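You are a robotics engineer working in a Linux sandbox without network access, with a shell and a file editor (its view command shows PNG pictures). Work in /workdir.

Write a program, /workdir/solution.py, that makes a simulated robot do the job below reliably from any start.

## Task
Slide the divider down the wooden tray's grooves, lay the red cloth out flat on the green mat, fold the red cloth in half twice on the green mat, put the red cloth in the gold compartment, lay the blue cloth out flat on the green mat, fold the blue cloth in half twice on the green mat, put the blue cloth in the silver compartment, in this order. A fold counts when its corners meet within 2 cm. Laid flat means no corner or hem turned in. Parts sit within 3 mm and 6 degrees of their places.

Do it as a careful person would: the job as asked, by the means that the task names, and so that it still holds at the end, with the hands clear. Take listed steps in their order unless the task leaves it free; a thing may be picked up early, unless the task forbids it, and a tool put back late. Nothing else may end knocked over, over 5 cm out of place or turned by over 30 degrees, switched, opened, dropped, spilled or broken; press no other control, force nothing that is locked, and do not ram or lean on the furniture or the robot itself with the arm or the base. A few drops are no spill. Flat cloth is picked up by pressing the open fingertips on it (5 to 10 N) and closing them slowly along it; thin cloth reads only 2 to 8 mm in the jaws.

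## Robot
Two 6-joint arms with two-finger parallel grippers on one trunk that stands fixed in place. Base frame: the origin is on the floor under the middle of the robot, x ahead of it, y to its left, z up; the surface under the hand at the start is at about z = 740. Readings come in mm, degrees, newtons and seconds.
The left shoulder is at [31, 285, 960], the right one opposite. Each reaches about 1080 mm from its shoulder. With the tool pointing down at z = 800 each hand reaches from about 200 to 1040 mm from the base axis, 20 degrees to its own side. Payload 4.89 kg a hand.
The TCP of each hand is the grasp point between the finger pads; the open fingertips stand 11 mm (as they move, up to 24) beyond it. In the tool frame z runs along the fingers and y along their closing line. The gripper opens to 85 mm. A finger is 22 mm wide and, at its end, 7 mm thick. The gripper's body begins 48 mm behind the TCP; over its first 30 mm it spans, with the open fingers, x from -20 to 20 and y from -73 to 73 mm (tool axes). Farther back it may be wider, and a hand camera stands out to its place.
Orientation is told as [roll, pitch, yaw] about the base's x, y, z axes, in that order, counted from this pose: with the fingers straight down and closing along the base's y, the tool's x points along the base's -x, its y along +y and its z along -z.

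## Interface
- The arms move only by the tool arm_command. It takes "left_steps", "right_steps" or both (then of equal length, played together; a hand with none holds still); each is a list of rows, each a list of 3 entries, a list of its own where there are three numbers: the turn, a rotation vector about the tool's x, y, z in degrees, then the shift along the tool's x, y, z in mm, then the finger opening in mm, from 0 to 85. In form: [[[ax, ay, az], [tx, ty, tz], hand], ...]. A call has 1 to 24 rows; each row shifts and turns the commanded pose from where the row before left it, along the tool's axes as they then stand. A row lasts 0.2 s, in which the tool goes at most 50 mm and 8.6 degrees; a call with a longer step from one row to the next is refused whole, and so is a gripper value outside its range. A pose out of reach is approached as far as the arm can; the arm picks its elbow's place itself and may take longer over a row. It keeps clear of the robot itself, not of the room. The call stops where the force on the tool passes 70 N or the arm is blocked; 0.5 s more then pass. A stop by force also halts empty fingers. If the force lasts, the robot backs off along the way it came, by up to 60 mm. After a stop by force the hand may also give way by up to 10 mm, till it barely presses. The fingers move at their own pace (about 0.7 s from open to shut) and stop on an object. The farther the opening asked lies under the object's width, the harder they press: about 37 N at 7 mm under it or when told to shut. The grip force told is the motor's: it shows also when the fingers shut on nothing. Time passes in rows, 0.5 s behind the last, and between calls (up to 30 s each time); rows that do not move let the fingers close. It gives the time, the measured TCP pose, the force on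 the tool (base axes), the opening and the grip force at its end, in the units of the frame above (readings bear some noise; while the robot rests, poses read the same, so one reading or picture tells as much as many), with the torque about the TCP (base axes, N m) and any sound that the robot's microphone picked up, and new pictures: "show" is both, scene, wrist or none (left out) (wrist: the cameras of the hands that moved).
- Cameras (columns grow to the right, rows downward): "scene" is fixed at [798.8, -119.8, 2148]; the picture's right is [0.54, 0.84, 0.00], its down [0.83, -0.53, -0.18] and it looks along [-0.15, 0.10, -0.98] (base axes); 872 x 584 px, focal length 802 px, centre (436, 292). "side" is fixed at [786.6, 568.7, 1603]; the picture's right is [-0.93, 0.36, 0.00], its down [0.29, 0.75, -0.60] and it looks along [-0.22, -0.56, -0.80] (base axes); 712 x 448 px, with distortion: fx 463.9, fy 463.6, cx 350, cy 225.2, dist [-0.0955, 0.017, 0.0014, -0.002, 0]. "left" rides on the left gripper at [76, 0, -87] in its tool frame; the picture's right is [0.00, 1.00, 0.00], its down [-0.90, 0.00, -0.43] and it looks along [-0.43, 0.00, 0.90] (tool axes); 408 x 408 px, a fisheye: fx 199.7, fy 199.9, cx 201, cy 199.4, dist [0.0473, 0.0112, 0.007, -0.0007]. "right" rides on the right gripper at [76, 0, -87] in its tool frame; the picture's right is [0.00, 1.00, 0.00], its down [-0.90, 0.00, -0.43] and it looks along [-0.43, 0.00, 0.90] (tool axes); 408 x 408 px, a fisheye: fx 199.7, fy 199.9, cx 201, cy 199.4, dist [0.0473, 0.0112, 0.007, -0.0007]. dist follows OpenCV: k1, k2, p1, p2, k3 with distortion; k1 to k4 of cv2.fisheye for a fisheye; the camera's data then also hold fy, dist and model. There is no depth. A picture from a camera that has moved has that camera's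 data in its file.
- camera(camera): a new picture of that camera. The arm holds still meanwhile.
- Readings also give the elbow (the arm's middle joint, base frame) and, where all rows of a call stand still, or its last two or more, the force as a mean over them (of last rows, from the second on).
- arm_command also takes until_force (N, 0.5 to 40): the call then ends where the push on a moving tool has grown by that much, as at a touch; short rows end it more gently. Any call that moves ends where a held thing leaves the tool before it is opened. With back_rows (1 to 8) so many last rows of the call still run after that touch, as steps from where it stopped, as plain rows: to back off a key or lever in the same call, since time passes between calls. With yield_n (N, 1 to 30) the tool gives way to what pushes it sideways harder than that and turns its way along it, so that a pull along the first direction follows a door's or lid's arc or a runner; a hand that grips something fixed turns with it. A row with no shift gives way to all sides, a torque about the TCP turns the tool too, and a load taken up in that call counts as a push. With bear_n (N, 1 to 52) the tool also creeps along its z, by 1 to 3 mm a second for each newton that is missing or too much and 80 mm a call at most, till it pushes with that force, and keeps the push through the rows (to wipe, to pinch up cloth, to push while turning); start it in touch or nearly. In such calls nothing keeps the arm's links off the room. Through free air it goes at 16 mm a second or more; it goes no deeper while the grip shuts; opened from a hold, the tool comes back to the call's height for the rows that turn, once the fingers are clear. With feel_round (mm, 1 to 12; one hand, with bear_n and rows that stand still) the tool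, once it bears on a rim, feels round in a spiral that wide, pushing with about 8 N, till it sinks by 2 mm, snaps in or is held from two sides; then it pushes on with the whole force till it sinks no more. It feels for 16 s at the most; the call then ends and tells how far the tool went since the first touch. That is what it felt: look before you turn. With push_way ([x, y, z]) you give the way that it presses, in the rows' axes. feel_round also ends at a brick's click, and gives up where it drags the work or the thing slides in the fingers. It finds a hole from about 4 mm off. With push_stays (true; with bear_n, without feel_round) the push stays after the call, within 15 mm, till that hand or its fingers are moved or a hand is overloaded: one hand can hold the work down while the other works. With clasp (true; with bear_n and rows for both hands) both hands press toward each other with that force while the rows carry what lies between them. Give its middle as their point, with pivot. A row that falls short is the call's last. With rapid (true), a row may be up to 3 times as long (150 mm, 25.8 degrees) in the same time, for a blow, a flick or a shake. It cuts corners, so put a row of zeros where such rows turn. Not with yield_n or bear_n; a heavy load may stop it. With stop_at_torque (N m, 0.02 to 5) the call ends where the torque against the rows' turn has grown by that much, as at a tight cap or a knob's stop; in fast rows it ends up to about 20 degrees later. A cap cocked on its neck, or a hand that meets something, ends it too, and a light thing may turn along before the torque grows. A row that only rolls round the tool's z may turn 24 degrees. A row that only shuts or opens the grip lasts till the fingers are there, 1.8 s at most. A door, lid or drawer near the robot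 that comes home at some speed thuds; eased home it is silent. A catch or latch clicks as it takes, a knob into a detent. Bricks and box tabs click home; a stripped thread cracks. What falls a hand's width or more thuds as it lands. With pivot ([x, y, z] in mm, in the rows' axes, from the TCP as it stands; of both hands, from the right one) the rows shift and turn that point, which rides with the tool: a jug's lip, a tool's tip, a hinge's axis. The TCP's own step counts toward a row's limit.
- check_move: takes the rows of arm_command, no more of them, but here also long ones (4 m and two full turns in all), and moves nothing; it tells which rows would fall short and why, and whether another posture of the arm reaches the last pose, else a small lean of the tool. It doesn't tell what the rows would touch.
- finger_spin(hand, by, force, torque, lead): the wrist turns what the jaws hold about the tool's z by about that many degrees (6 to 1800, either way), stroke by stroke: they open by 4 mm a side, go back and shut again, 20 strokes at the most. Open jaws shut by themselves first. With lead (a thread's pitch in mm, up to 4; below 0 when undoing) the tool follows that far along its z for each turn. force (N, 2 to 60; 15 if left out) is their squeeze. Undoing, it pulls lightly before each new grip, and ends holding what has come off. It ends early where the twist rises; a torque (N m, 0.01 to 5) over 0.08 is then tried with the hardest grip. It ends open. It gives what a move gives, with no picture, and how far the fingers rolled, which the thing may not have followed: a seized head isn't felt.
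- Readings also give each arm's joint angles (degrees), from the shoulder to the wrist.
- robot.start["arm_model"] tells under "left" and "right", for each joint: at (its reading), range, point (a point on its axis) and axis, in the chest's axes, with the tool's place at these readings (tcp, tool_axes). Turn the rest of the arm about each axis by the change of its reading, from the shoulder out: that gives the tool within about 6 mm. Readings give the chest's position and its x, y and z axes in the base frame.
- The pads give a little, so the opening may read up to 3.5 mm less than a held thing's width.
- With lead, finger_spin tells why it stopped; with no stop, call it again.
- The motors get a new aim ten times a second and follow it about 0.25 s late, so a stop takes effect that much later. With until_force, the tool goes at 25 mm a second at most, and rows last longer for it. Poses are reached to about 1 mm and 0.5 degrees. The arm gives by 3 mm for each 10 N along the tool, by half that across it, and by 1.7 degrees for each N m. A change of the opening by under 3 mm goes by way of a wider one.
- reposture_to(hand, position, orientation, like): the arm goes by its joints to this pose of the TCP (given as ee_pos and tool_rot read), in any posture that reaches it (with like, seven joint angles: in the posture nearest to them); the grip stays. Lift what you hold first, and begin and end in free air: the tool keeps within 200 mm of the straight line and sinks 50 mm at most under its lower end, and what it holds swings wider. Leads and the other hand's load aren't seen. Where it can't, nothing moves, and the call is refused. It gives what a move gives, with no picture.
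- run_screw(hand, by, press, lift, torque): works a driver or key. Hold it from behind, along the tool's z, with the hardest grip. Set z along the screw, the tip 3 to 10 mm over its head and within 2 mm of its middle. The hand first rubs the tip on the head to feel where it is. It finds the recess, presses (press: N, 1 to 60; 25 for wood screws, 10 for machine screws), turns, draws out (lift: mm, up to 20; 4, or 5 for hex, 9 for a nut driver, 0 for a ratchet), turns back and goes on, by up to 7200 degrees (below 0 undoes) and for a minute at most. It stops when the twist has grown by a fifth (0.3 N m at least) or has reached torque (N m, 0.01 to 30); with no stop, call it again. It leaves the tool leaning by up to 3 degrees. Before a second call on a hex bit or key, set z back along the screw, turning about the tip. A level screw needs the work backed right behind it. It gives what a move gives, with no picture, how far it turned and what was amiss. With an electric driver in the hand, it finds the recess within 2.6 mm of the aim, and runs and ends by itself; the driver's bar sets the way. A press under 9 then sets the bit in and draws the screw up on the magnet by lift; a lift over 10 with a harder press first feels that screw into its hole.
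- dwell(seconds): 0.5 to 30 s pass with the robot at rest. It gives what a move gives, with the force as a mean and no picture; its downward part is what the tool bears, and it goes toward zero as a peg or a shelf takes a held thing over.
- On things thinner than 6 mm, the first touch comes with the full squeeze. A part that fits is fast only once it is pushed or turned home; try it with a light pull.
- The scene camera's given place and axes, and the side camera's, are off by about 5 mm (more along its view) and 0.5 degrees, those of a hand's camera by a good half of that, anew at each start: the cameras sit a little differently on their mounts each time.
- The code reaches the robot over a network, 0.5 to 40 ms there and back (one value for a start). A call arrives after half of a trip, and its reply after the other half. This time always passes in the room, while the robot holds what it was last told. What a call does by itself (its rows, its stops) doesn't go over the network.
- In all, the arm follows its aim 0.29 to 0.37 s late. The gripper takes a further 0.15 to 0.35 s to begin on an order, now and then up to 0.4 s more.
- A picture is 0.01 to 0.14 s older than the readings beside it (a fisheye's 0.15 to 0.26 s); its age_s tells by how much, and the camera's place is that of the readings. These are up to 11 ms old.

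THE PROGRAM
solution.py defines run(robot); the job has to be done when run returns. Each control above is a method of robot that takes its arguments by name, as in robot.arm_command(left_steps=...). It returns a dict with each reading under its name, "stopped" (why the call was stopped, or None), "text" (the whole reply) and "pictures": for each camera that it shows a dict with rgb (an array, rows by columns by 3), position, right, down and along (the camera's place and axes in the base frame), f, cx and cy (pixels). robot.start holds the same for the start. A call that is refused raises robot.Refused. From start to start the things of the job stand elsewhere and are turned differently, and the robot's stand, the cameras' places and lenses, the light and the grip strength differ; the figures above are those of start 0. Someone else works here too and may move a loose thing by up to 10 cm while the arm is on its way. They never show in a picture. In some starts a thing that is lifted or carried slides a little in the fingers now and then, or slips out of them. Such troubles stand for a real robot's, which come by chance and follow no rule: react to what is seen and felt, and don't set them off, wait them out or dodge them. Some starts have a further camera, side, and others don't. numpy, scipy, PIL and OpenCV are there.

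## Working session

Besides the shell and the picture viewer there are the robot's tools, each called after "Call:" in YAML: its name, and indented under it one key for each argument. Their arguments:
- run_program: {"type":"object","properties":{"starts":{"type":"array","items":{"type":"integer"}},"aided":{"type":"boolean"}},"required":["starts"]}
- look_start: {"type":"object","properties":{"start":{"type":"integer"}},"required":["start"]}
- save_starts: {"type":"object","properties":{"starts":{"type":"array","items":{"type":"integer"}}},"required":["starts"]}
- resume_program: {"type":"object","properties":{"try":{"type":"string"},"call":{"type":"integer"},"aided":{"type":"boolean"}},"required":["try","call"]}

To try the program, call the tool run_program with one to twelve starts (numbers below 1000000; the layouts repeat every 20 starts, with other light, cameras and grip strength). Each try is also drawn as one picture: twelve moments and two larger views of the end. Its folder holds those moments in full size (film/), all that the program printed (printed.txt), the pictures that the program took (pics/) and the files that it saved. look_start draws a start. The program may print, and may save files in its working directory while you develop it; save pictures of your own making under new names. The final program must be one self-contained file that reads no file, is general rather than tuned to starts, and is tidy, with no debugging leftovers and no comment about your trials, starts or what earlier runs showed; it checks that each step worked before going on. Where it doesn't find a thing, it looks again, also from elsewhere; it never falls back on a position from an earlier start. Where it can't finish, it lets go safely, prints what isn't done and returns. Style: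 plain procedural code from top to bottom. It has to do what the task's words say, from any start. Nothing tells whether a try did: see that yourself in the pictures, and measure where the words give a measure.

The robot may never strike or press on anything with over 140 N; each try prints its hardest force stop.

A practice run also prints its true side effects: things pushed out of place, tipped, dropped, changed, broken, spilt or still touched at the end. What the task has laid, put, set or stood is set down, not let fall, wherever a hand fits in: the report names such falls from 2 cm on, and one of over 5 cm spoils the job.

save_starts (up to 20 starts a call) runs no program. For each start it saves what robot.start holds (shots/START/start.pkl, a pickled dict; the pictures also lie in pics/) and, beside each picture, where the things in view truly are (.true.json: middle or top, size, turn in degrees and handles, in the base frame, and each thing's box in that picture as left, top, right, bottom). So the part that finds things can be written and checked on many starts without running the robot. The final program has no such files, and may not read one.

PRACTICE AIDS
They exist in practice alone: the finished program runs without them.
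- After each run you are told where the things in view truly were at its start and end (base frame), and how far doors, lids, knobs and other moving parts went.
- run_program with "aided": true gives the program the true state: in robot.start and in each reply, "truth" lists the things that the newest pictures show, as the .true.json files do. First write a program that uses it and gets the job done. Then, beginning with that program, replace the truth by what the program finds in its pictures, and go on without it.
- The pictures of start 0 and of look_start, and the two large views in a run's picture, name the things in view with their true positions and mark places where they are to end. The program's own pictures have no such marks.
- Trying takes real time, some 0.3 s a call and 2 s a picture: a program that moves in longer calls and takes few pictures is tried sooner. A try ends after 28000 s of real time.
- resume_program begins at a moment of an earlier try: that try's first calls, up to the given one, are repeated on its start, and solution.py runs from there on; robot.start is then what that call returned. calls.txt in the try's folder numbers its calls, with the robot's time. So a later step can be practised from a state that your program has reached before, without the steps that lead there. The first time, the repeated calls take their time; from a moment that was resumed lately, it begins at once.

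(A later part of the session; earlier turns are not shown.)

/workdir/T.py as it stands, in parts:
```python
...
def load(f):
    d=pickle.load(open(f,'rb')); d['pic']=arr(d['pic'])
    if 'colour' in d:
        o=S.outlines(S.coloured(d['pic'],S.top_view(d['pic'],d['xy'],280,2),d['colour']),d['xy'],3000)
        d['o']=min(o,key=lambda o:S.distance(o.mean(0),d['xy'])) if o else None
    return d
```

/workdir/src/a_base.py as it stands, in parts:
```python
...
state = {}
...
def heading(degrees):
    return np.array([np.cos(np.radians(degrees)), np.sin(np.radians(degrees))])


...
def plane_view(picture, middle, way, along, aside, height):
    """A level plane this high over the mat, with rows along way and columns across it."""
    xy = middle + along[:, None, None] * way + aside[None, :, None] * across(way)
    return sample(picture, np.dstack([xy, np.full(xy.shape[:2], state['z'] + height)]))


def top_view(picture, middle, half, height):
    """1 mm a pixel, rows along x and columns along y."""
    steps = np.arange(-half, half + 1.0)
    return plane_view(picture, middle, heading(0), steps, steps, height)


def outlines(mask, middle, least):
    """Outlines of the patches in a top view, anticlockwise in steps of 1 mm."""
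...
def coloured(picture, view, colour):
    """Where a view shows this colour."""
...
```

View /workdir/pics/a.png

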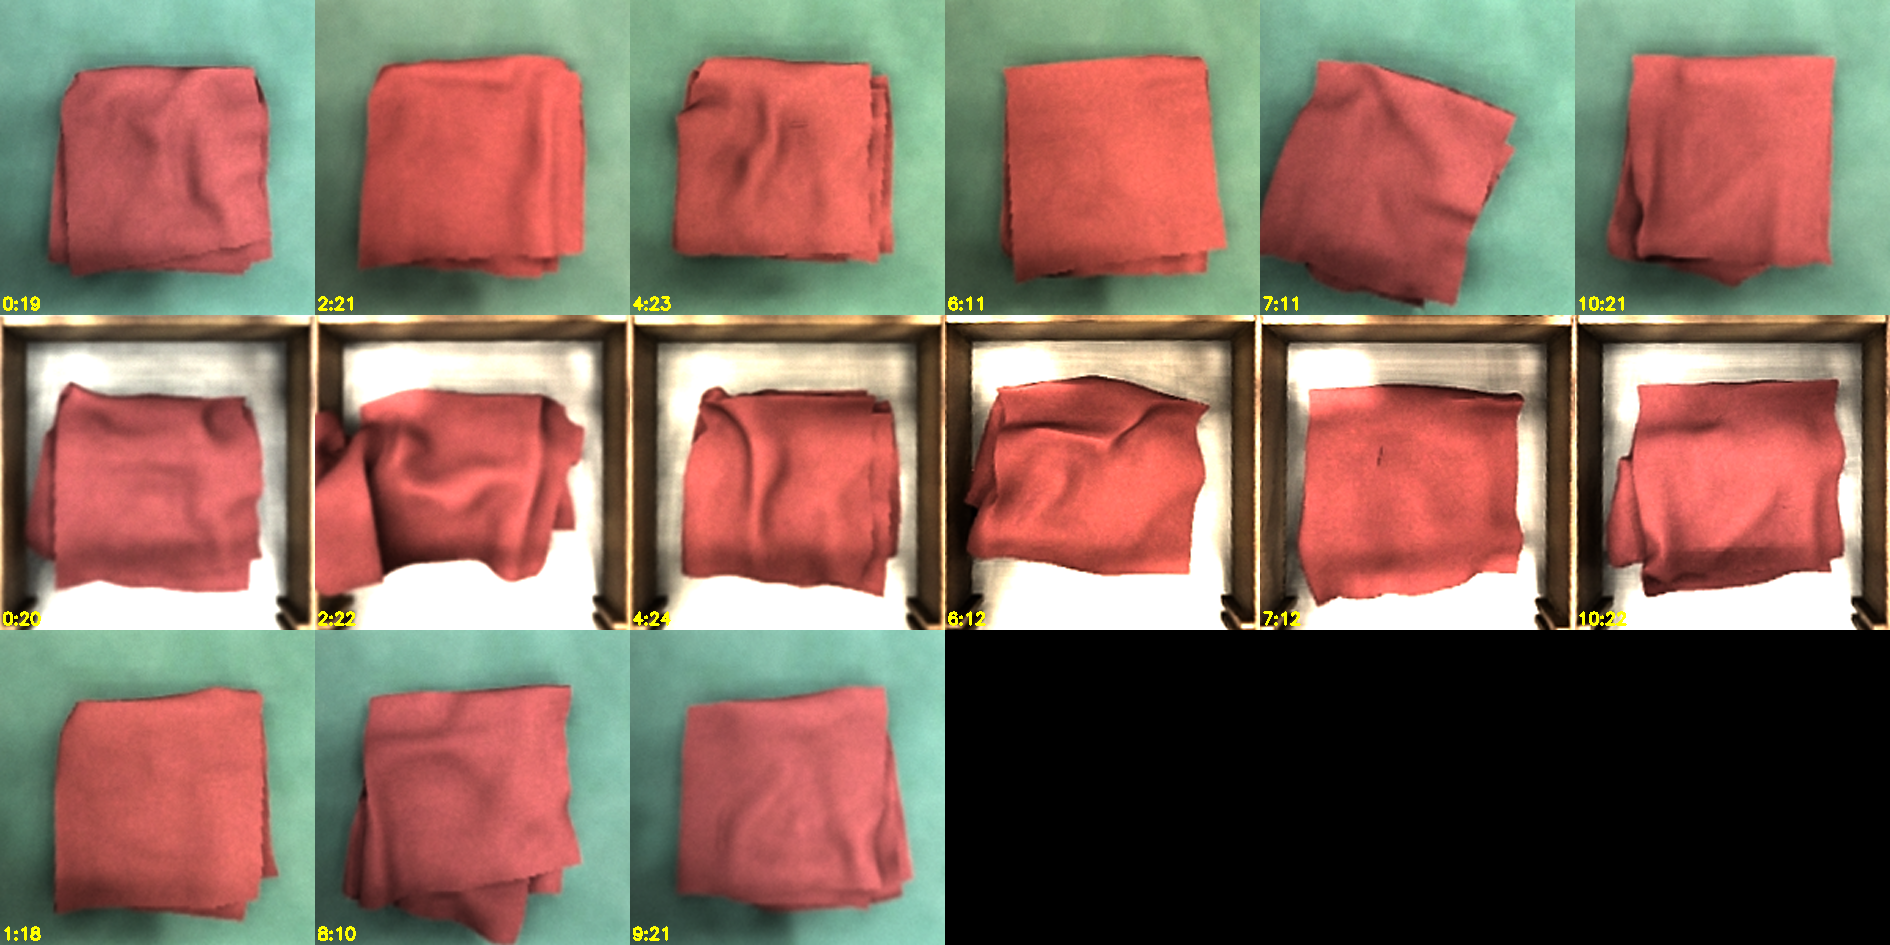

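```bash
cd /workdir && for r in 004 006 009 010 011; do f=$(ls -d runs/${r}_* | head -1); echo == $f; grep -n '^def ' $f/solution.py | sed 's/.*def //; s/(.*//' | tr '\n' ' '; echo; done; sed -n '/^def fold_one/,/^def run/p' runs/007_start4/solution.py | head -60; sed -n '/^def run/,$p' runs/007_start4/solution.py | head -80
```

```text
== runs/004_start0
which log unit frame ang wrap rot note measured pose path_rows path_counts move snap truth begin project top_view run 
== runs/006_start4
which log unit frame ang wrap rot note measured pose path_rows path_counts move snap truth begin project top_view perp at colour_map outline area fit_line meet find_corners look pinch hang_one pair_spots approach lay_pair is_flat flatten fold_one film four run 
== runs/009_start0
log unit across at heading angle_of wrap distance tilted yawed turned down fit_line crossing area bounding_box measured place_of axes_of opening_of fill_in rows_needed rows_between move parked other project sample top_view tool_frame snap mount_error calibrate begin which truth keep film colour_mask outlines look_at_cloth straight_run find_corners four_corners flaws tip_pose tip_of shifted bear touch lift_off holds pinch iron_out misses_near shake_out left_first side_by_side carry best_hem lay_by_hem smooth lay_flat fold_over fold_once fold_again stow run 
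== runs/010_start0
log unit across at heading angle_of wrap distance tilted yawed turned down fit_line crossing area bounding_box measured place_of axes_of opening_of fill_in rows_needed rows_between move parked other project sample top_view tool_frame snap mount_error calibrate begin which truth keep film colour_mask outlines look_at_cloth straight_run find_corners four_corners side_middles flaws tip_pose tip_of shifted bear touch lift_off holds pinch iron_out misses_near shake_out left_first side_by_side carry best_hem lay_by_hem smooth lay_flat fold_over fold_once fold_again stow run 
== runs/011_start0
log unit across at heading angle_of wrap distance tilted yawed turned down fit_line crossing area bounding_box measured place_of axes_of opening_of fill_in rows_needed rows_between move shifted parked other project sample plane_view top_view outlines coloured tool_frame snap view_from search mount_error calibrate begin which truth keep film short save mat_in feel_mat tray_in wood_edge measure_tray read_labels hand_yaw locate_tray divider_in measure_divider pick_divider divider_pose insert_divider run 
def fold_one(cs, g, bite, tilt, height):
    tips = sorted([c['tip'] for c in cs if abs(c['angle'] - 90) < 20], key=lambda t: t[0])
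    near, far = sorted(tips[:2], key=lambda t: -t[1]), sorted(tips[2:], key=lambda t: -t[1])
    n = unit(far[0] + far[1] - near[0] - near[1])
    spots, gap, delta = pair_spots(near[0], near[1], n, g, bite)
    approach(spots, g)
    pinch(spots, g)
    w = {}
    for h, a, b in zip(HANDS, near, far):
        xy, R = spots[h]
        end = xy + (b - a) - n * (2 * bite + 1.5 * g)
        w[h] = []
        for f, z in ((0.1, 0.35), (0.3, 0.85), (0.5, 1), (0.7, 0.8), (0.9, 0.3), (1, 0.06)):
            Q = Rot.from_rotvec(np.radians(tilt * f) * at(perp(n), 0)).as_matrix() @ R
            w[h].append((at(xy + (end - xy) * f, 744 + height * z) - Q[:, 2] * 24, Q, 0))
    move(**w, step=30, rest=1, show='wrist')
    move(**{h: [(None, None, 14), (None, None, 14), (None, None, 14), (pose(h)[0] - pose(h)[1][:, 2] * 30 + at(n * 15, 0), None, 14), (pose(h)[0] + at(n * 30, 100), None, 14)] for h in HANDS}, step=25)

def film(hands, tag):
    for h in hands:
        pic = snap(h)
        im = cv2.resize(pic['rgb'][170:280, 141:261, ::-1], None, fx=2, fy=2, interpolation=cv2.INTER_CUBIC)
        im = (255 * (im / 255.0) ** 0.7).astype(np.uint8)
        cv2.putText(im, '%s %.1f' % (tag, S['last'][h + '_opening']), (2, 12), 0, 0.45, (0, 255, 255), 1)
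        S.setdefault('film' + h, []).append(im)
    rows = []
    for h in HANDS:
        f = S.get('film' + h, [])
        f = f + [np.zeros((220, 240, 3), np.uint8)] * (-len(f) % S.get('cols', 6))
        rows += [np.hstack(f[i:i + S.get('cols', 6)]) for i in range(0, len(f), S.get('cols', 6))]
    cv2.imwrite('close.png', np.vstack(rows))

def four(cs):
    tips = sorted([c['tip'] for c in sorted(cs, key=lambda c: c['cost'])[:4]], key=lambda t: t[0])
    return sorted(tips[:2], key=lambda t: -t[1]), sorted(tips[2:], key=lambda t: -t[1])
def run(robot):
def run(robot):
    begin(robot)
    move(left=[([614, 215, 900], rot(-90), 28)], right=[([614, -185, 900], rot(90), 28)], rest=2)
    out = open('map.txt', 'w')
    texts = set()
    def feasible(c, gap, delta, lean, tilt=0):
        rows = {}
        for h, s in (('left', 1), ('right', -1)):
            keep = pose(h)
            way = []
            for d, gp, z in ((delta / 2, 400, 900), (delta, 360, 850), (delta, gap, 745)):
                e = np.array([np.cos(np.radians(90 + d)), np.sin(np.radians(90 + d))])
                R = Rot.from_rotvec(np.radians(tilt) * at(e, 0)).as_matrix() @ Rot.from_rotvec(-np.radians(lean) * s * at([e[1], -e[0]], 0)).as_matrix() @ rot(HOME[h] + d)
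                way.append((at(c + s * e * gp / 2, z) - 24 * R[:, 2], R, 28))
            rows[h + '_steps'] = path_rows(h, way, [1, 1, 1])
            S['aim'][h] = keep
        t = robot.check_move(**rows)['text']
        if len(texts) < 6: texts.add(t)
        return t == 'every row is in reach'
    for c in (MAT,):
        for gap in (70, 100, 140, 180, 224):
            line = []
            for delta in (-90, -60, -30, 0, 30, 60, 90):
                ok = [l for l in (0, 5, 10, 15, 20, 28) if feasible(c, gap, delta, l)]
                line.append('%d:%s' % (delta, ok))
            print(c, gap, *line, file=out)
    for t in texts: print(t, file=out)
    for gap, lean in ((140, 0), (100, 0), (70, 0), (70, 10)):
        sp = {h: ([614, 15 + s * gap / 2, 850], Rot.from_rotvec([-np.radians(lean) * s, 0, 0]).as_matrix() @ rot(HOME[h])) for h, s in (('left', 1), ('right', -1))}
        r = move(**{h: [(*sp[h], 28)] for h in HANDS}, step=20, rest=2, show='scene')
        print(gap, lean, r['left_ee_pos'], r['right_ee_pos'], [l for l in r['text'].splitlines() if not l.startswith(('left_', 'right_', 'chest', 'clock'))], file=out)
    out.close()
```

```bash
cd /workdir && sed -n '/^def fold_over/,$p' runs/009_start0/solution.py | cut -c1-200 | head -120; sed -n '/^def run/,$p' runs/004_start0/solution.py | cut -c1-220 | head -50
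```

```text
def fold_over(spots, turn, opening, force, new_turn, tilt=-38):
    """Lifts the cloth by the line between the hands so that both halves hang, and lays it down toward the robot."""
    if not pinch(spots, opening, force):
        return False
    film(HANDS, 'pinched')  #dbg
    a, b = spots['left'][0], spots['right'][0]
    middle, span = (a + b) / 2, distance(a, b) - 1
    way = -heading(new_turn)
    hang = (CLOTH - opening) / 2
    end = state['mat'] + way * (CLOTH / 4 - opening / 2)
    start = end - way * (hang + 65)
    top = hang + 20
    carry(spots, [(middle, 40, turn, span, 0), (middle, top, turn, span, 0), (start, top, new_turn, span, 0)],
          step=35, rest=1)
    film(HANDS, 'hung')  #dbg
    carry(spots, [(start + way * 35, hang - 3, new_turn, span, tilt * 0.2), (end - way * 30, 25, new_turn, span, tilt * 0.9),
                  (end, 11, new_turn, span, tilt)], step=25, rest=1)
    move({h: [(None, None, 14), (None, None, 14), shifted(h, way * 22, 8), shifted(h, way * 45, 40),
              shifted(h, way * 45, 110)] for h in HANDS})
    return True


def fold_once(outline, stagger):
    corners, _ = four_corners(outline)
    middles = (corners + np.roll(corners, -1, 0)) / 2
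    k = np.argmax(middles[:, 1])
    a, b = middles[k], middles[k - 2]
    along = unit(a - b)
    shift = -across(along) * stagger / 2
    spots, turn = side_by_side(a - along * 14 + shift, b + along * 14 + shift)
    return fold_over(spots, turn, PINCH, 7, 45)


def fold_again(outline, hem, spine, slide, opening, force):
    corners, _ = four_corners(outline)
    middles = (corners + np.roll(corners, -1, 0)) / 2
    k = np.argmax(middles @ heading(45))
    middle, along = (middles[k] + middles[k - 2]) / 2, unit(middles[k] - middles[k - 2])
    band = outline[np.abs((outline - middle) @ across(along)) < opening / 2 + 7]
    reach = (band - middle) @ along
    a = middle + along * (np.median(reach[reach > 0]) - hem[1] - HALF_FINGER)
    b = middle + along * (np.median(reach[reach < 0]) + spine[1] + HALF_FINGER)
    spots, turn = side_by_side(a, b, (hem[0], spine[0]))
    if slide:
        xy, axes = spots['left']
        move({'left': [tip_pose(xy, 130, axes, opening)], 'right': [tip_pose(b - along * 100, 130, spots['right'][1], opening)]})
        touch({'left': (xy - along * 8, axes)}, opening, 4)
        move({'left': [shifted('left', -along * slide)]}, step=5, rest=1, bear_n=4)
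        move({'left': [shifted('left', z=10), shifted('left', along * 20, 60)]})
    return fold_over(spots, turn, opening, force, 0)


def stow(outline, goal, bite, opening, offset):
    corners, _ = four_corners(outline)
    middles = (corners + np.roll(corners, -1, 0)) / 2
    k = np.argmin(middles[:, 0])
    inward = across(unit(corners[(k + 1) % 4] - corners[k]))
    depth = distance(middles[k], middles[k - 2])
    xy = middles[k] + inward * (bite + opening / 2) - across(inward) * offset
    yaw = wrap(angle_of(inward) + 90, 180, -90)
    move({'left': [tip_pose(xy, 140, down(yaw), opening)], 'right': [parked('right')]})
    if not pinch({'left': (xy, down(yaw))}, opening, 8, {'left': inward}):
        return False
    film(['left'], 'pinched')  #dbg
    xy = tip_of('left')
    turn = -angle_of(inward)
    way = np.array([-1.0, 0.0])
    axes = down(yaw + turn)
    hang = depth - bite - opening
    goal = goal + across(way) * offset
    end = goal + way * (depth / 2 - bite - opening - 4)
    start = goal - way * 66
    move({'left': [tip_pose(xy + inward * 15, 40, down(yaw), 0), tip_pose(xy + inward * 55, hang + 20, down(yaw), 0),
                   tip_pose(xy + inward * 55, hang + 75, down(yaw), 0), tip_pose(start, hang + 75, axes, 0)]}, step=35, rest=2)
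    film(['left'], 'hung')  #dbg
    move({'left': [tip_pose(start, hang + 20, axes, 0), tip_pose(start + way * 15, hang + 2, axes, 0),
                   tip_pose(end - way * 10, 28, axes, 0), tip_pose(end, 14, axes, 0)]}, step=20)
    iron_out({'left': way}, opening)
    return True


def run(robot):
    begin(robot)
    state.update(mat=np.array([614.0, 15.0]), z=741.0)
    k = which(robot)
    colour = 'red' if k % 4 == 0 else 'blue'
    stagger, hem, spine, slide = [(12, (0, -11), (10, 1), 0), (12, (8, 2), (8, -2), 0), (6, (8, 0), (8, 1), 0), (4, (8, 2), (8, 1), 15), (12, (0, 0), (16, 1), 0), (10, (0, -11), (0, -9), 0)][k % 6]
    bite, g, offset = [(-3, 32, 0), (-3, 40, 0), (-3, 32, 35)][(k // 2) % 3]
    log('VARIANT', colour, stagger, hem, spine, slide, bite, g, offset)
    try:
        xy = np.array(truth(colour + ' cloth')['centre'][:2])
        for h in HANDS:
            calibrate(h)
        outline = None
        for attempt in range(3):
            pile = look_at_cloth(colour, xy, 140, tag='pile')
            if pile is None:
                break
            shake_out('right', min(find_corners(pile), key=lambda c: c['doubt'] + 2 * misses_near(c['tip'])))
            if not state['missed']:
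                outline = lay_flat(colour)
                break
        if outline is not None:
            fold_once(outline, stagger)
            outline = look_at_cloth(colour, state['mat'], tag='fold1')
            flaws(outline)
            fold_again(outline, hem, spine, slide, 28 if k < 6 else 36, 8)
            outline = look_at_cloth(colour, state['mat'], 140, tag='fold2')
            flaws(outline)
            goal = np.array([527.0 if colour == 'red' else 701.0, 330])
            stow(outline, goal, bite, g, offset)
            look_at_cloth(colour, goal, 140, 'left', tag='stowed')
    except Exception:
        log(traceback.format_exc())
def run(robot):
    begin(robot)
    D = {}
    dv = truth('dark divider')
    def shot(key, h):
        r = S['last']
        D[key] = dict(r['pictures'][h], tcp=measured(h), hand=h)
    for i, (p, yaw) in enumerate([([690, 15, 1000], 0), ([614, -60, 930], -80), ([614, 90, 930], 80), ([690, 15, 880], 0)]):
        move(left=[(p, rot(yaw), 85)], right=[([600, -450, 1000], rot(0), 85)], rest=2, show='wrist')
        shot('L%d' % i, 'left')
    c = dv['centre']; yaw = dv['yaw'] + 90
    move(left=[([c[0] + 60, c[1], 860], rot(yaw), 85)], rest=2, show='wrist'); shot('D0', 'left')
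    move(left=[([c[0], c[1] + 60, 860], rot(yaw + 90), 85)], rest=2, show='wrist'); shot('D1', 'left')
    move(left=[([614, 400, 860], rot(90), 85)], rest=2, show='wrist'); shot('T0', 'left')
    move(left=[([614, 440, 830], rot(90), 85)], rest=2, show='wrist'); shot('T1', 'left')
    move(left=[([690, 330, 900], rot(0), 85)], rest=2, show='wrist'); shot('T2', 'left')
    r = robot.check_move(left_steps=[[[0, 0, 0], [0, 0, 1], 85]])
    log(r)
    for i, (p, yaw) in enumerate([([690, 15, 1000], 0), ([614, -60, 930], -80), ([614, 90, 930], 80), ([690, 15, 880], 0)]):
        move(right=[(p, rot(yaw), 85)], left=[([600, 450, 1000], rot(0), 85)], rest=2, show='wrist')
        shot('R%d' % i, 'right')
    log(S['last']['text'])
    pickle.dump(D, open('D.pkl', 'wb'))
```

```bash
cd /workdir && sed -n '/^def fold_middle/,/^def film/p' runs/008_start0/solution.py | cut -c1-200; sed -n '/^def run/,$p' runs/008_start0/solution.py | cut -c1-200| head -50; sed -n '/^def run/,$p' runs/006_start4*/solution.py | cut -c1-200| head -40
```

```text
def fold_middle(a, b, half, turn_to, sense, g, force, tilt):
    a, b = order(a, b)
    e = unit(a - b)
    a, b = a - e * 14, b + e * 14
    Rs, delta = pair_frames(a, b)
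    if not pinch({'left': (a, Rs['left']), 'right': (b, Rs['right'])}, g, force):
        return
    film(HANDS, 'pinched')
    mid, gap = (a + b) / 2, np.linalg.norm(a - b) - 1
    d = heading(turn_to) * sense
    hang = half - g / 2
    end = MAT + d * (half / 2 - g / 2)
    start = end - d * (hang + 65)
    top = hang + 20
    st = [(mid, 40, delta, gap, 0), (mid, top, delta, gap, 0)] + [(mid + (start - mid) * f, top, delta + (turn_to - delta) * f, gap, 0) for f in (0.5, 1)]
    move(**carry(st, Rs, delta), rest=1, step=35)
    film(HANDS, 'hung')
    t = tilt * sense
    move(**carry([(start + d * 35, hang - 3, turn_to, gap, t * 0.2), (end - d * 30, 25, turn_to, gap, t * 0.9), (end, 11, turn_to, gap, t)], Rs, delta), step=25, rest=1)
    film(HANDS, 'laid')
    move(**{h: [(None, None, 14), (None, None, 14), (pose(h)[0] + at(d * 22, 8), None, 14), (pose(h)[0] + at(d * 45, 40), None, 14), (pose(h)[0] + at(d * 45, 110), None, 14)] for h in HANDS})

def box(p):
    (cx, cy), (w, h), a = cv2.minAreaRect(p.astype(np.float32))
    return np.array([cx, cy]), [(heading(a), w), (heading(a + 90), h)]

def stow(p, spine, goal, bite, g, force):
    c, axes = box(p)
    u, w = max([(s * v, w) for v, w in axes for s in (1, -1)], key=lambda x: x[0] @ spine)
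    xy = c + u * (w / 2 - bite - g / 2)
    yaw = wrap(ang(u) + 90, 180, -45)
    move(left=[(at(xy, 900), rot(yaw), g)], right=[(PARK['right'], rot(45), 85)])
    if not pinch({'left': (xy, rot(yaw))}, g, force):
        return
    film(['left'], 'pinched')
    aim = wrap(yaw, 90, 0)
    turn = -aim
    d = (yawed(turn) @ at(u, 0))[:2]
    R = rot(yaw + turn)
    hang = w - bite - g
    end = goal + d * (w / 2 - bite - g)
    start = goal - d * 65
    move(left=[tip_pose(xy - u * 20, 40, rot(yaw), 0), tip_pose(xy - u * 60, hang + 20, rot(yaw), 0), tip_pose(xy - u * 60, hang + 70, rot(yaw), 0), tip_pose(start, hang + 70, R, 0)], step=35, rest=2)
    film(['left'], 'hung')
    move(left=[tip_pose(start, hang + 20, R, 0), tip_pose(start + d * 15, hang + 2, R, 0), tip_pose(end - d * 12, 25, R, 0), tip_pose(end, 10, R, 0)], step=20)
    unpinch({'left': d}, g + 4)

def film(hands, tag):
def run(robot):
    begin(robot)
    k = which(robot)
    colour = 'red' if k % 2 == 0 else 'blue'
    mode = ['perp', 'para', 'diag'][k % 3]
    S['bite'] = 7 if k < 6 else 10
    S['press'] = 3 if k < 6 else 5
    tilt = [40, 25, 50][(k // 2) % 3]
    g2, f2 = [(28, 7), (36, 10)][(k // 2) % 2]
    bite = [7, -3, 7][k % 3]
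    log('VARIANT', colour, mode, tilt, g2, f2, bite)
    try:
        p, cs = flatten(colour, np.array(truth(colour + ' cloth')['centre'][:2]), mode)
        if p is not None:
            near, far = four(cs)
            fold_middle((near[0] + far[0]) / 2, (near[1] + far[1]) / 2, L / 2, 55, 1, 28, 7, tilt)
            p, cs = look('right', MAT, colour, tag='fold1', z=900)
            c, axes = box(p)
            u, w = min(axes, key=lambda a: a[1])
            log('BOX', axes[0][1], axes[1][1])
            fold_middle(c + u * w / 2, c - u * w / 2, L / 2, 0, 1, g2, f2, tilt)
            p, cs = look('right', MAT, colour, tag='fold2', z=860)
            c, axes = box(p)
            log('BOX', axes[0][1], axes[1][1])
            goal = np.array([527.0 if colour == 'red' else 701.0, 330])
            stow(p, np.array([1.0, 0]), goal, bite, g2, f2)
            p, cs = look('left', goal, colour, tag='stowed', z=880)
    except Exception:
        import traceback
        log(traceback.format_exc())
def run(robot):
    begin(robot)
    for side, P in ((0, {'left': (28, -2), 'right': (28, 7)}), (1, {'left': (24, -4), 'right': (24, 2)})):
        p, cs = look('right', MAT, 'red')
        near, far = four(cs)
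        n = unit(far[0] + far[1] - near[0] - near[1]) * (1 - 2 * side)
        a, b = (near, far)[side]
        sp = {h: pair_spots(a, b, n, *P[h])[0][h] for h in HANDS}
        approach(sp, 28)
        move(**{h: [(at(sp[h][0], 790), None, P[h][0]), (at(sp[h][0], 768), None, None)] for h in HANDS})
        move(**{h: [(None, None, None)] * 2 for h in HANDS}, bear_n=7)
        film(HANDS, 'press')
        move(**{h: [(None, None, P[h][0] * f) for f in (0.75, 0.5)] for h in HANDS}, bear_n=7)
        film(HANDS, 'half')
        move(**{h: [(None, None, P[h][0] * f) for f in (0.25, 0, 0)] for h in HANDS}, bear_n=7)
        film(HANDS, 'shut')
        move(**{h: [(at(sp[h][0], 820), None, 0)] for h in HANDS}, rest=1)
        film(HANDS, 'up')
        move(**{h: [(at(sp[h][0] - n * 5, 768), None, 0)] for h in HANDS}, rest=1)
        move(**{h: [(None, None, None)] for h in HANDS}, bear_n=3)
        move(**{h: [(pose(h)[0] - at(n * g / 2, 0), None, g) for g in (7, 14, 21, 28, 35)] for h in HANDS}, bear_n=3)
        film(HANDS, 'open')
        move(**{h: [(pose(h)[0] + [0, 0, 30], None, None)] for h in HANDS}, rest=1)
        film(HANDS, 'off')
    look('right', MAT, 'red')
```

```bash
cd /workdir && python3 tg.py '012_*' 'again|fold2' 235 8 100 | cut -c1-60 | tr '\n' ';' | cut -c1-1500; cp pics/a.png pics/b.png; python3 tg.py '013_*' 'again' 235 8 100 >/dev/null; python3 - <<'E'
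import cv2,numpy as np
a,b=cv2.imread('/workdir/pics/b.png'),cv2.imread('/workdir/pics/a.png')
cv2.imwrite('/workdir/pics/a.png',np.vstack([a,b]))
E
```

```text
10:19 again  127.0 129.8 stray [0.8, 3.1, 7.8, 3.7] blunt [6;13:24 again  120.9 237.3 stray [3.5, 1.2, 6.7, 2.1] blunt [0;13:30 again  125.8 127.9 stray [7.3, 1.1, 2.1, 4.1] blunt [5;14:23 again  126.7 135.4 stray [1.5, 1.0, 8.5, 0.7] blunt [2;15:24 again  121.9 240.2 stray [5.1, 2.0, 4.1, 1.6] blunt [0;17:34 again  138.1 143.2 stray [4.7, 26.7, 2.3, 3.0] blunt [;
```

View /workdir/pics/a.png

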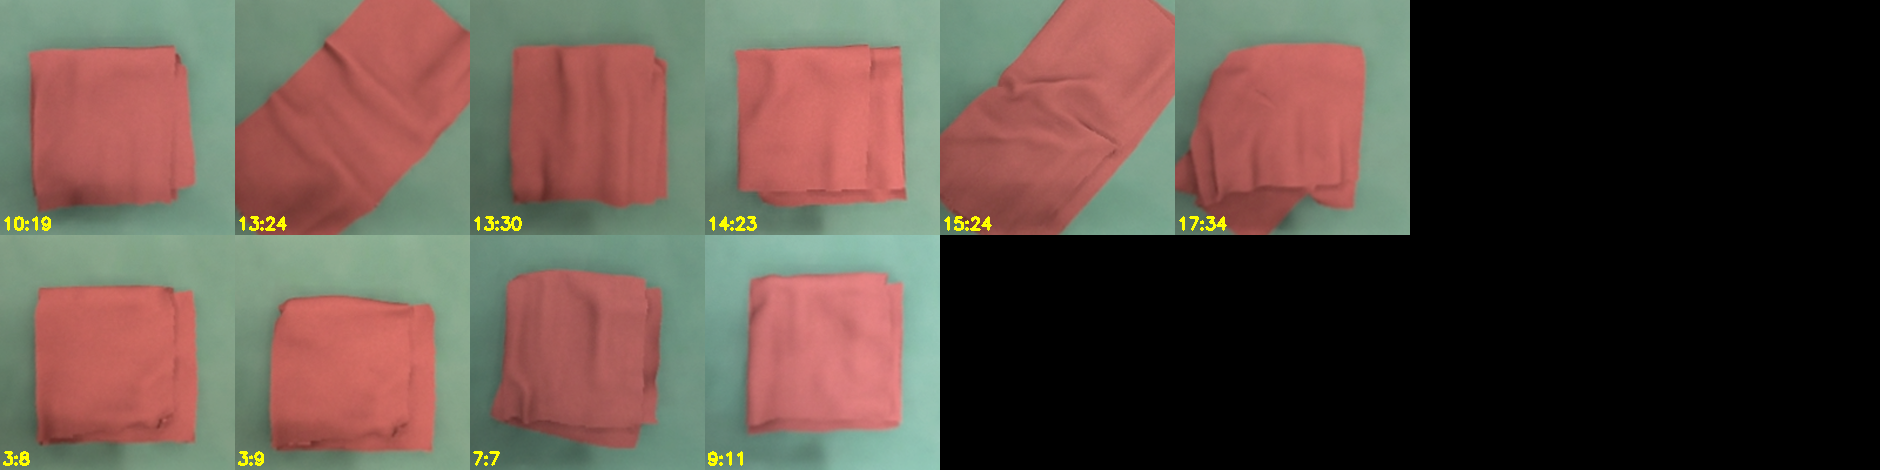

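```bash
cd /workdir && cat > hz.py <<'E'
import sys,cv2,numpy as np,pickle
exec(open('src/a_base.py').read()); state['z']=741.0
# hz.py run cols start:n:sign ... : zoom on near (-1) or far (+1) hem
ims=[]
for a in sys.argv[3:]:
    s,n,sg=a.split(':'); d=pickle.load(open(f'runs/{sys.argv[1]}_start{s}/v%02d.pkl'%int(n),'rb'))
    o=max(outlines(coloured(d['pic'],top_view(d['pic'],d['xy'],280,2),d['colour']),d['xy'],3000),key=area)
    x=np.percentile(o[:,0],50+int(sg)*40); m=np.array([x-int(sg)*15,o[:,1].mean()])
    im=plane_view(d['pic'],m,heading(0),np.arange(-40,40,0.5),np.arange(-155,155,0.5),3)
    g=im.sum(2); md=np.median(g); im=np.clip(im*(400/md)*(g/md)[...,None]**0.6,0,255).astype(np.uint8)[:,:,::-1].copy()
    cv2.putText(im,a,(2,14),0,0.5,(0,255,255),1); ims.append(im)
c=int(sys.argv[2])
while len(ims)%c: ims.append(ims[0]*0)
cv2.imwrite('pics/a.png',np.vstack([np.hstack(ims[i:i+c]) for i in range(0,len(ims),c)]))
E
python3 hz.py 014 3 6:6:-1 2:5:-1 11:14:-1 6:7:-1 2:6:-1 11:15:-1 8:5:1 1:5:1 4:9:1 8:6:1 1:6:1 4:10:1 4:13:-1 5:5:-1 8:15:-1 4:14:-1 5:6:-1 8:16:-1
```

```text
(no output)
```

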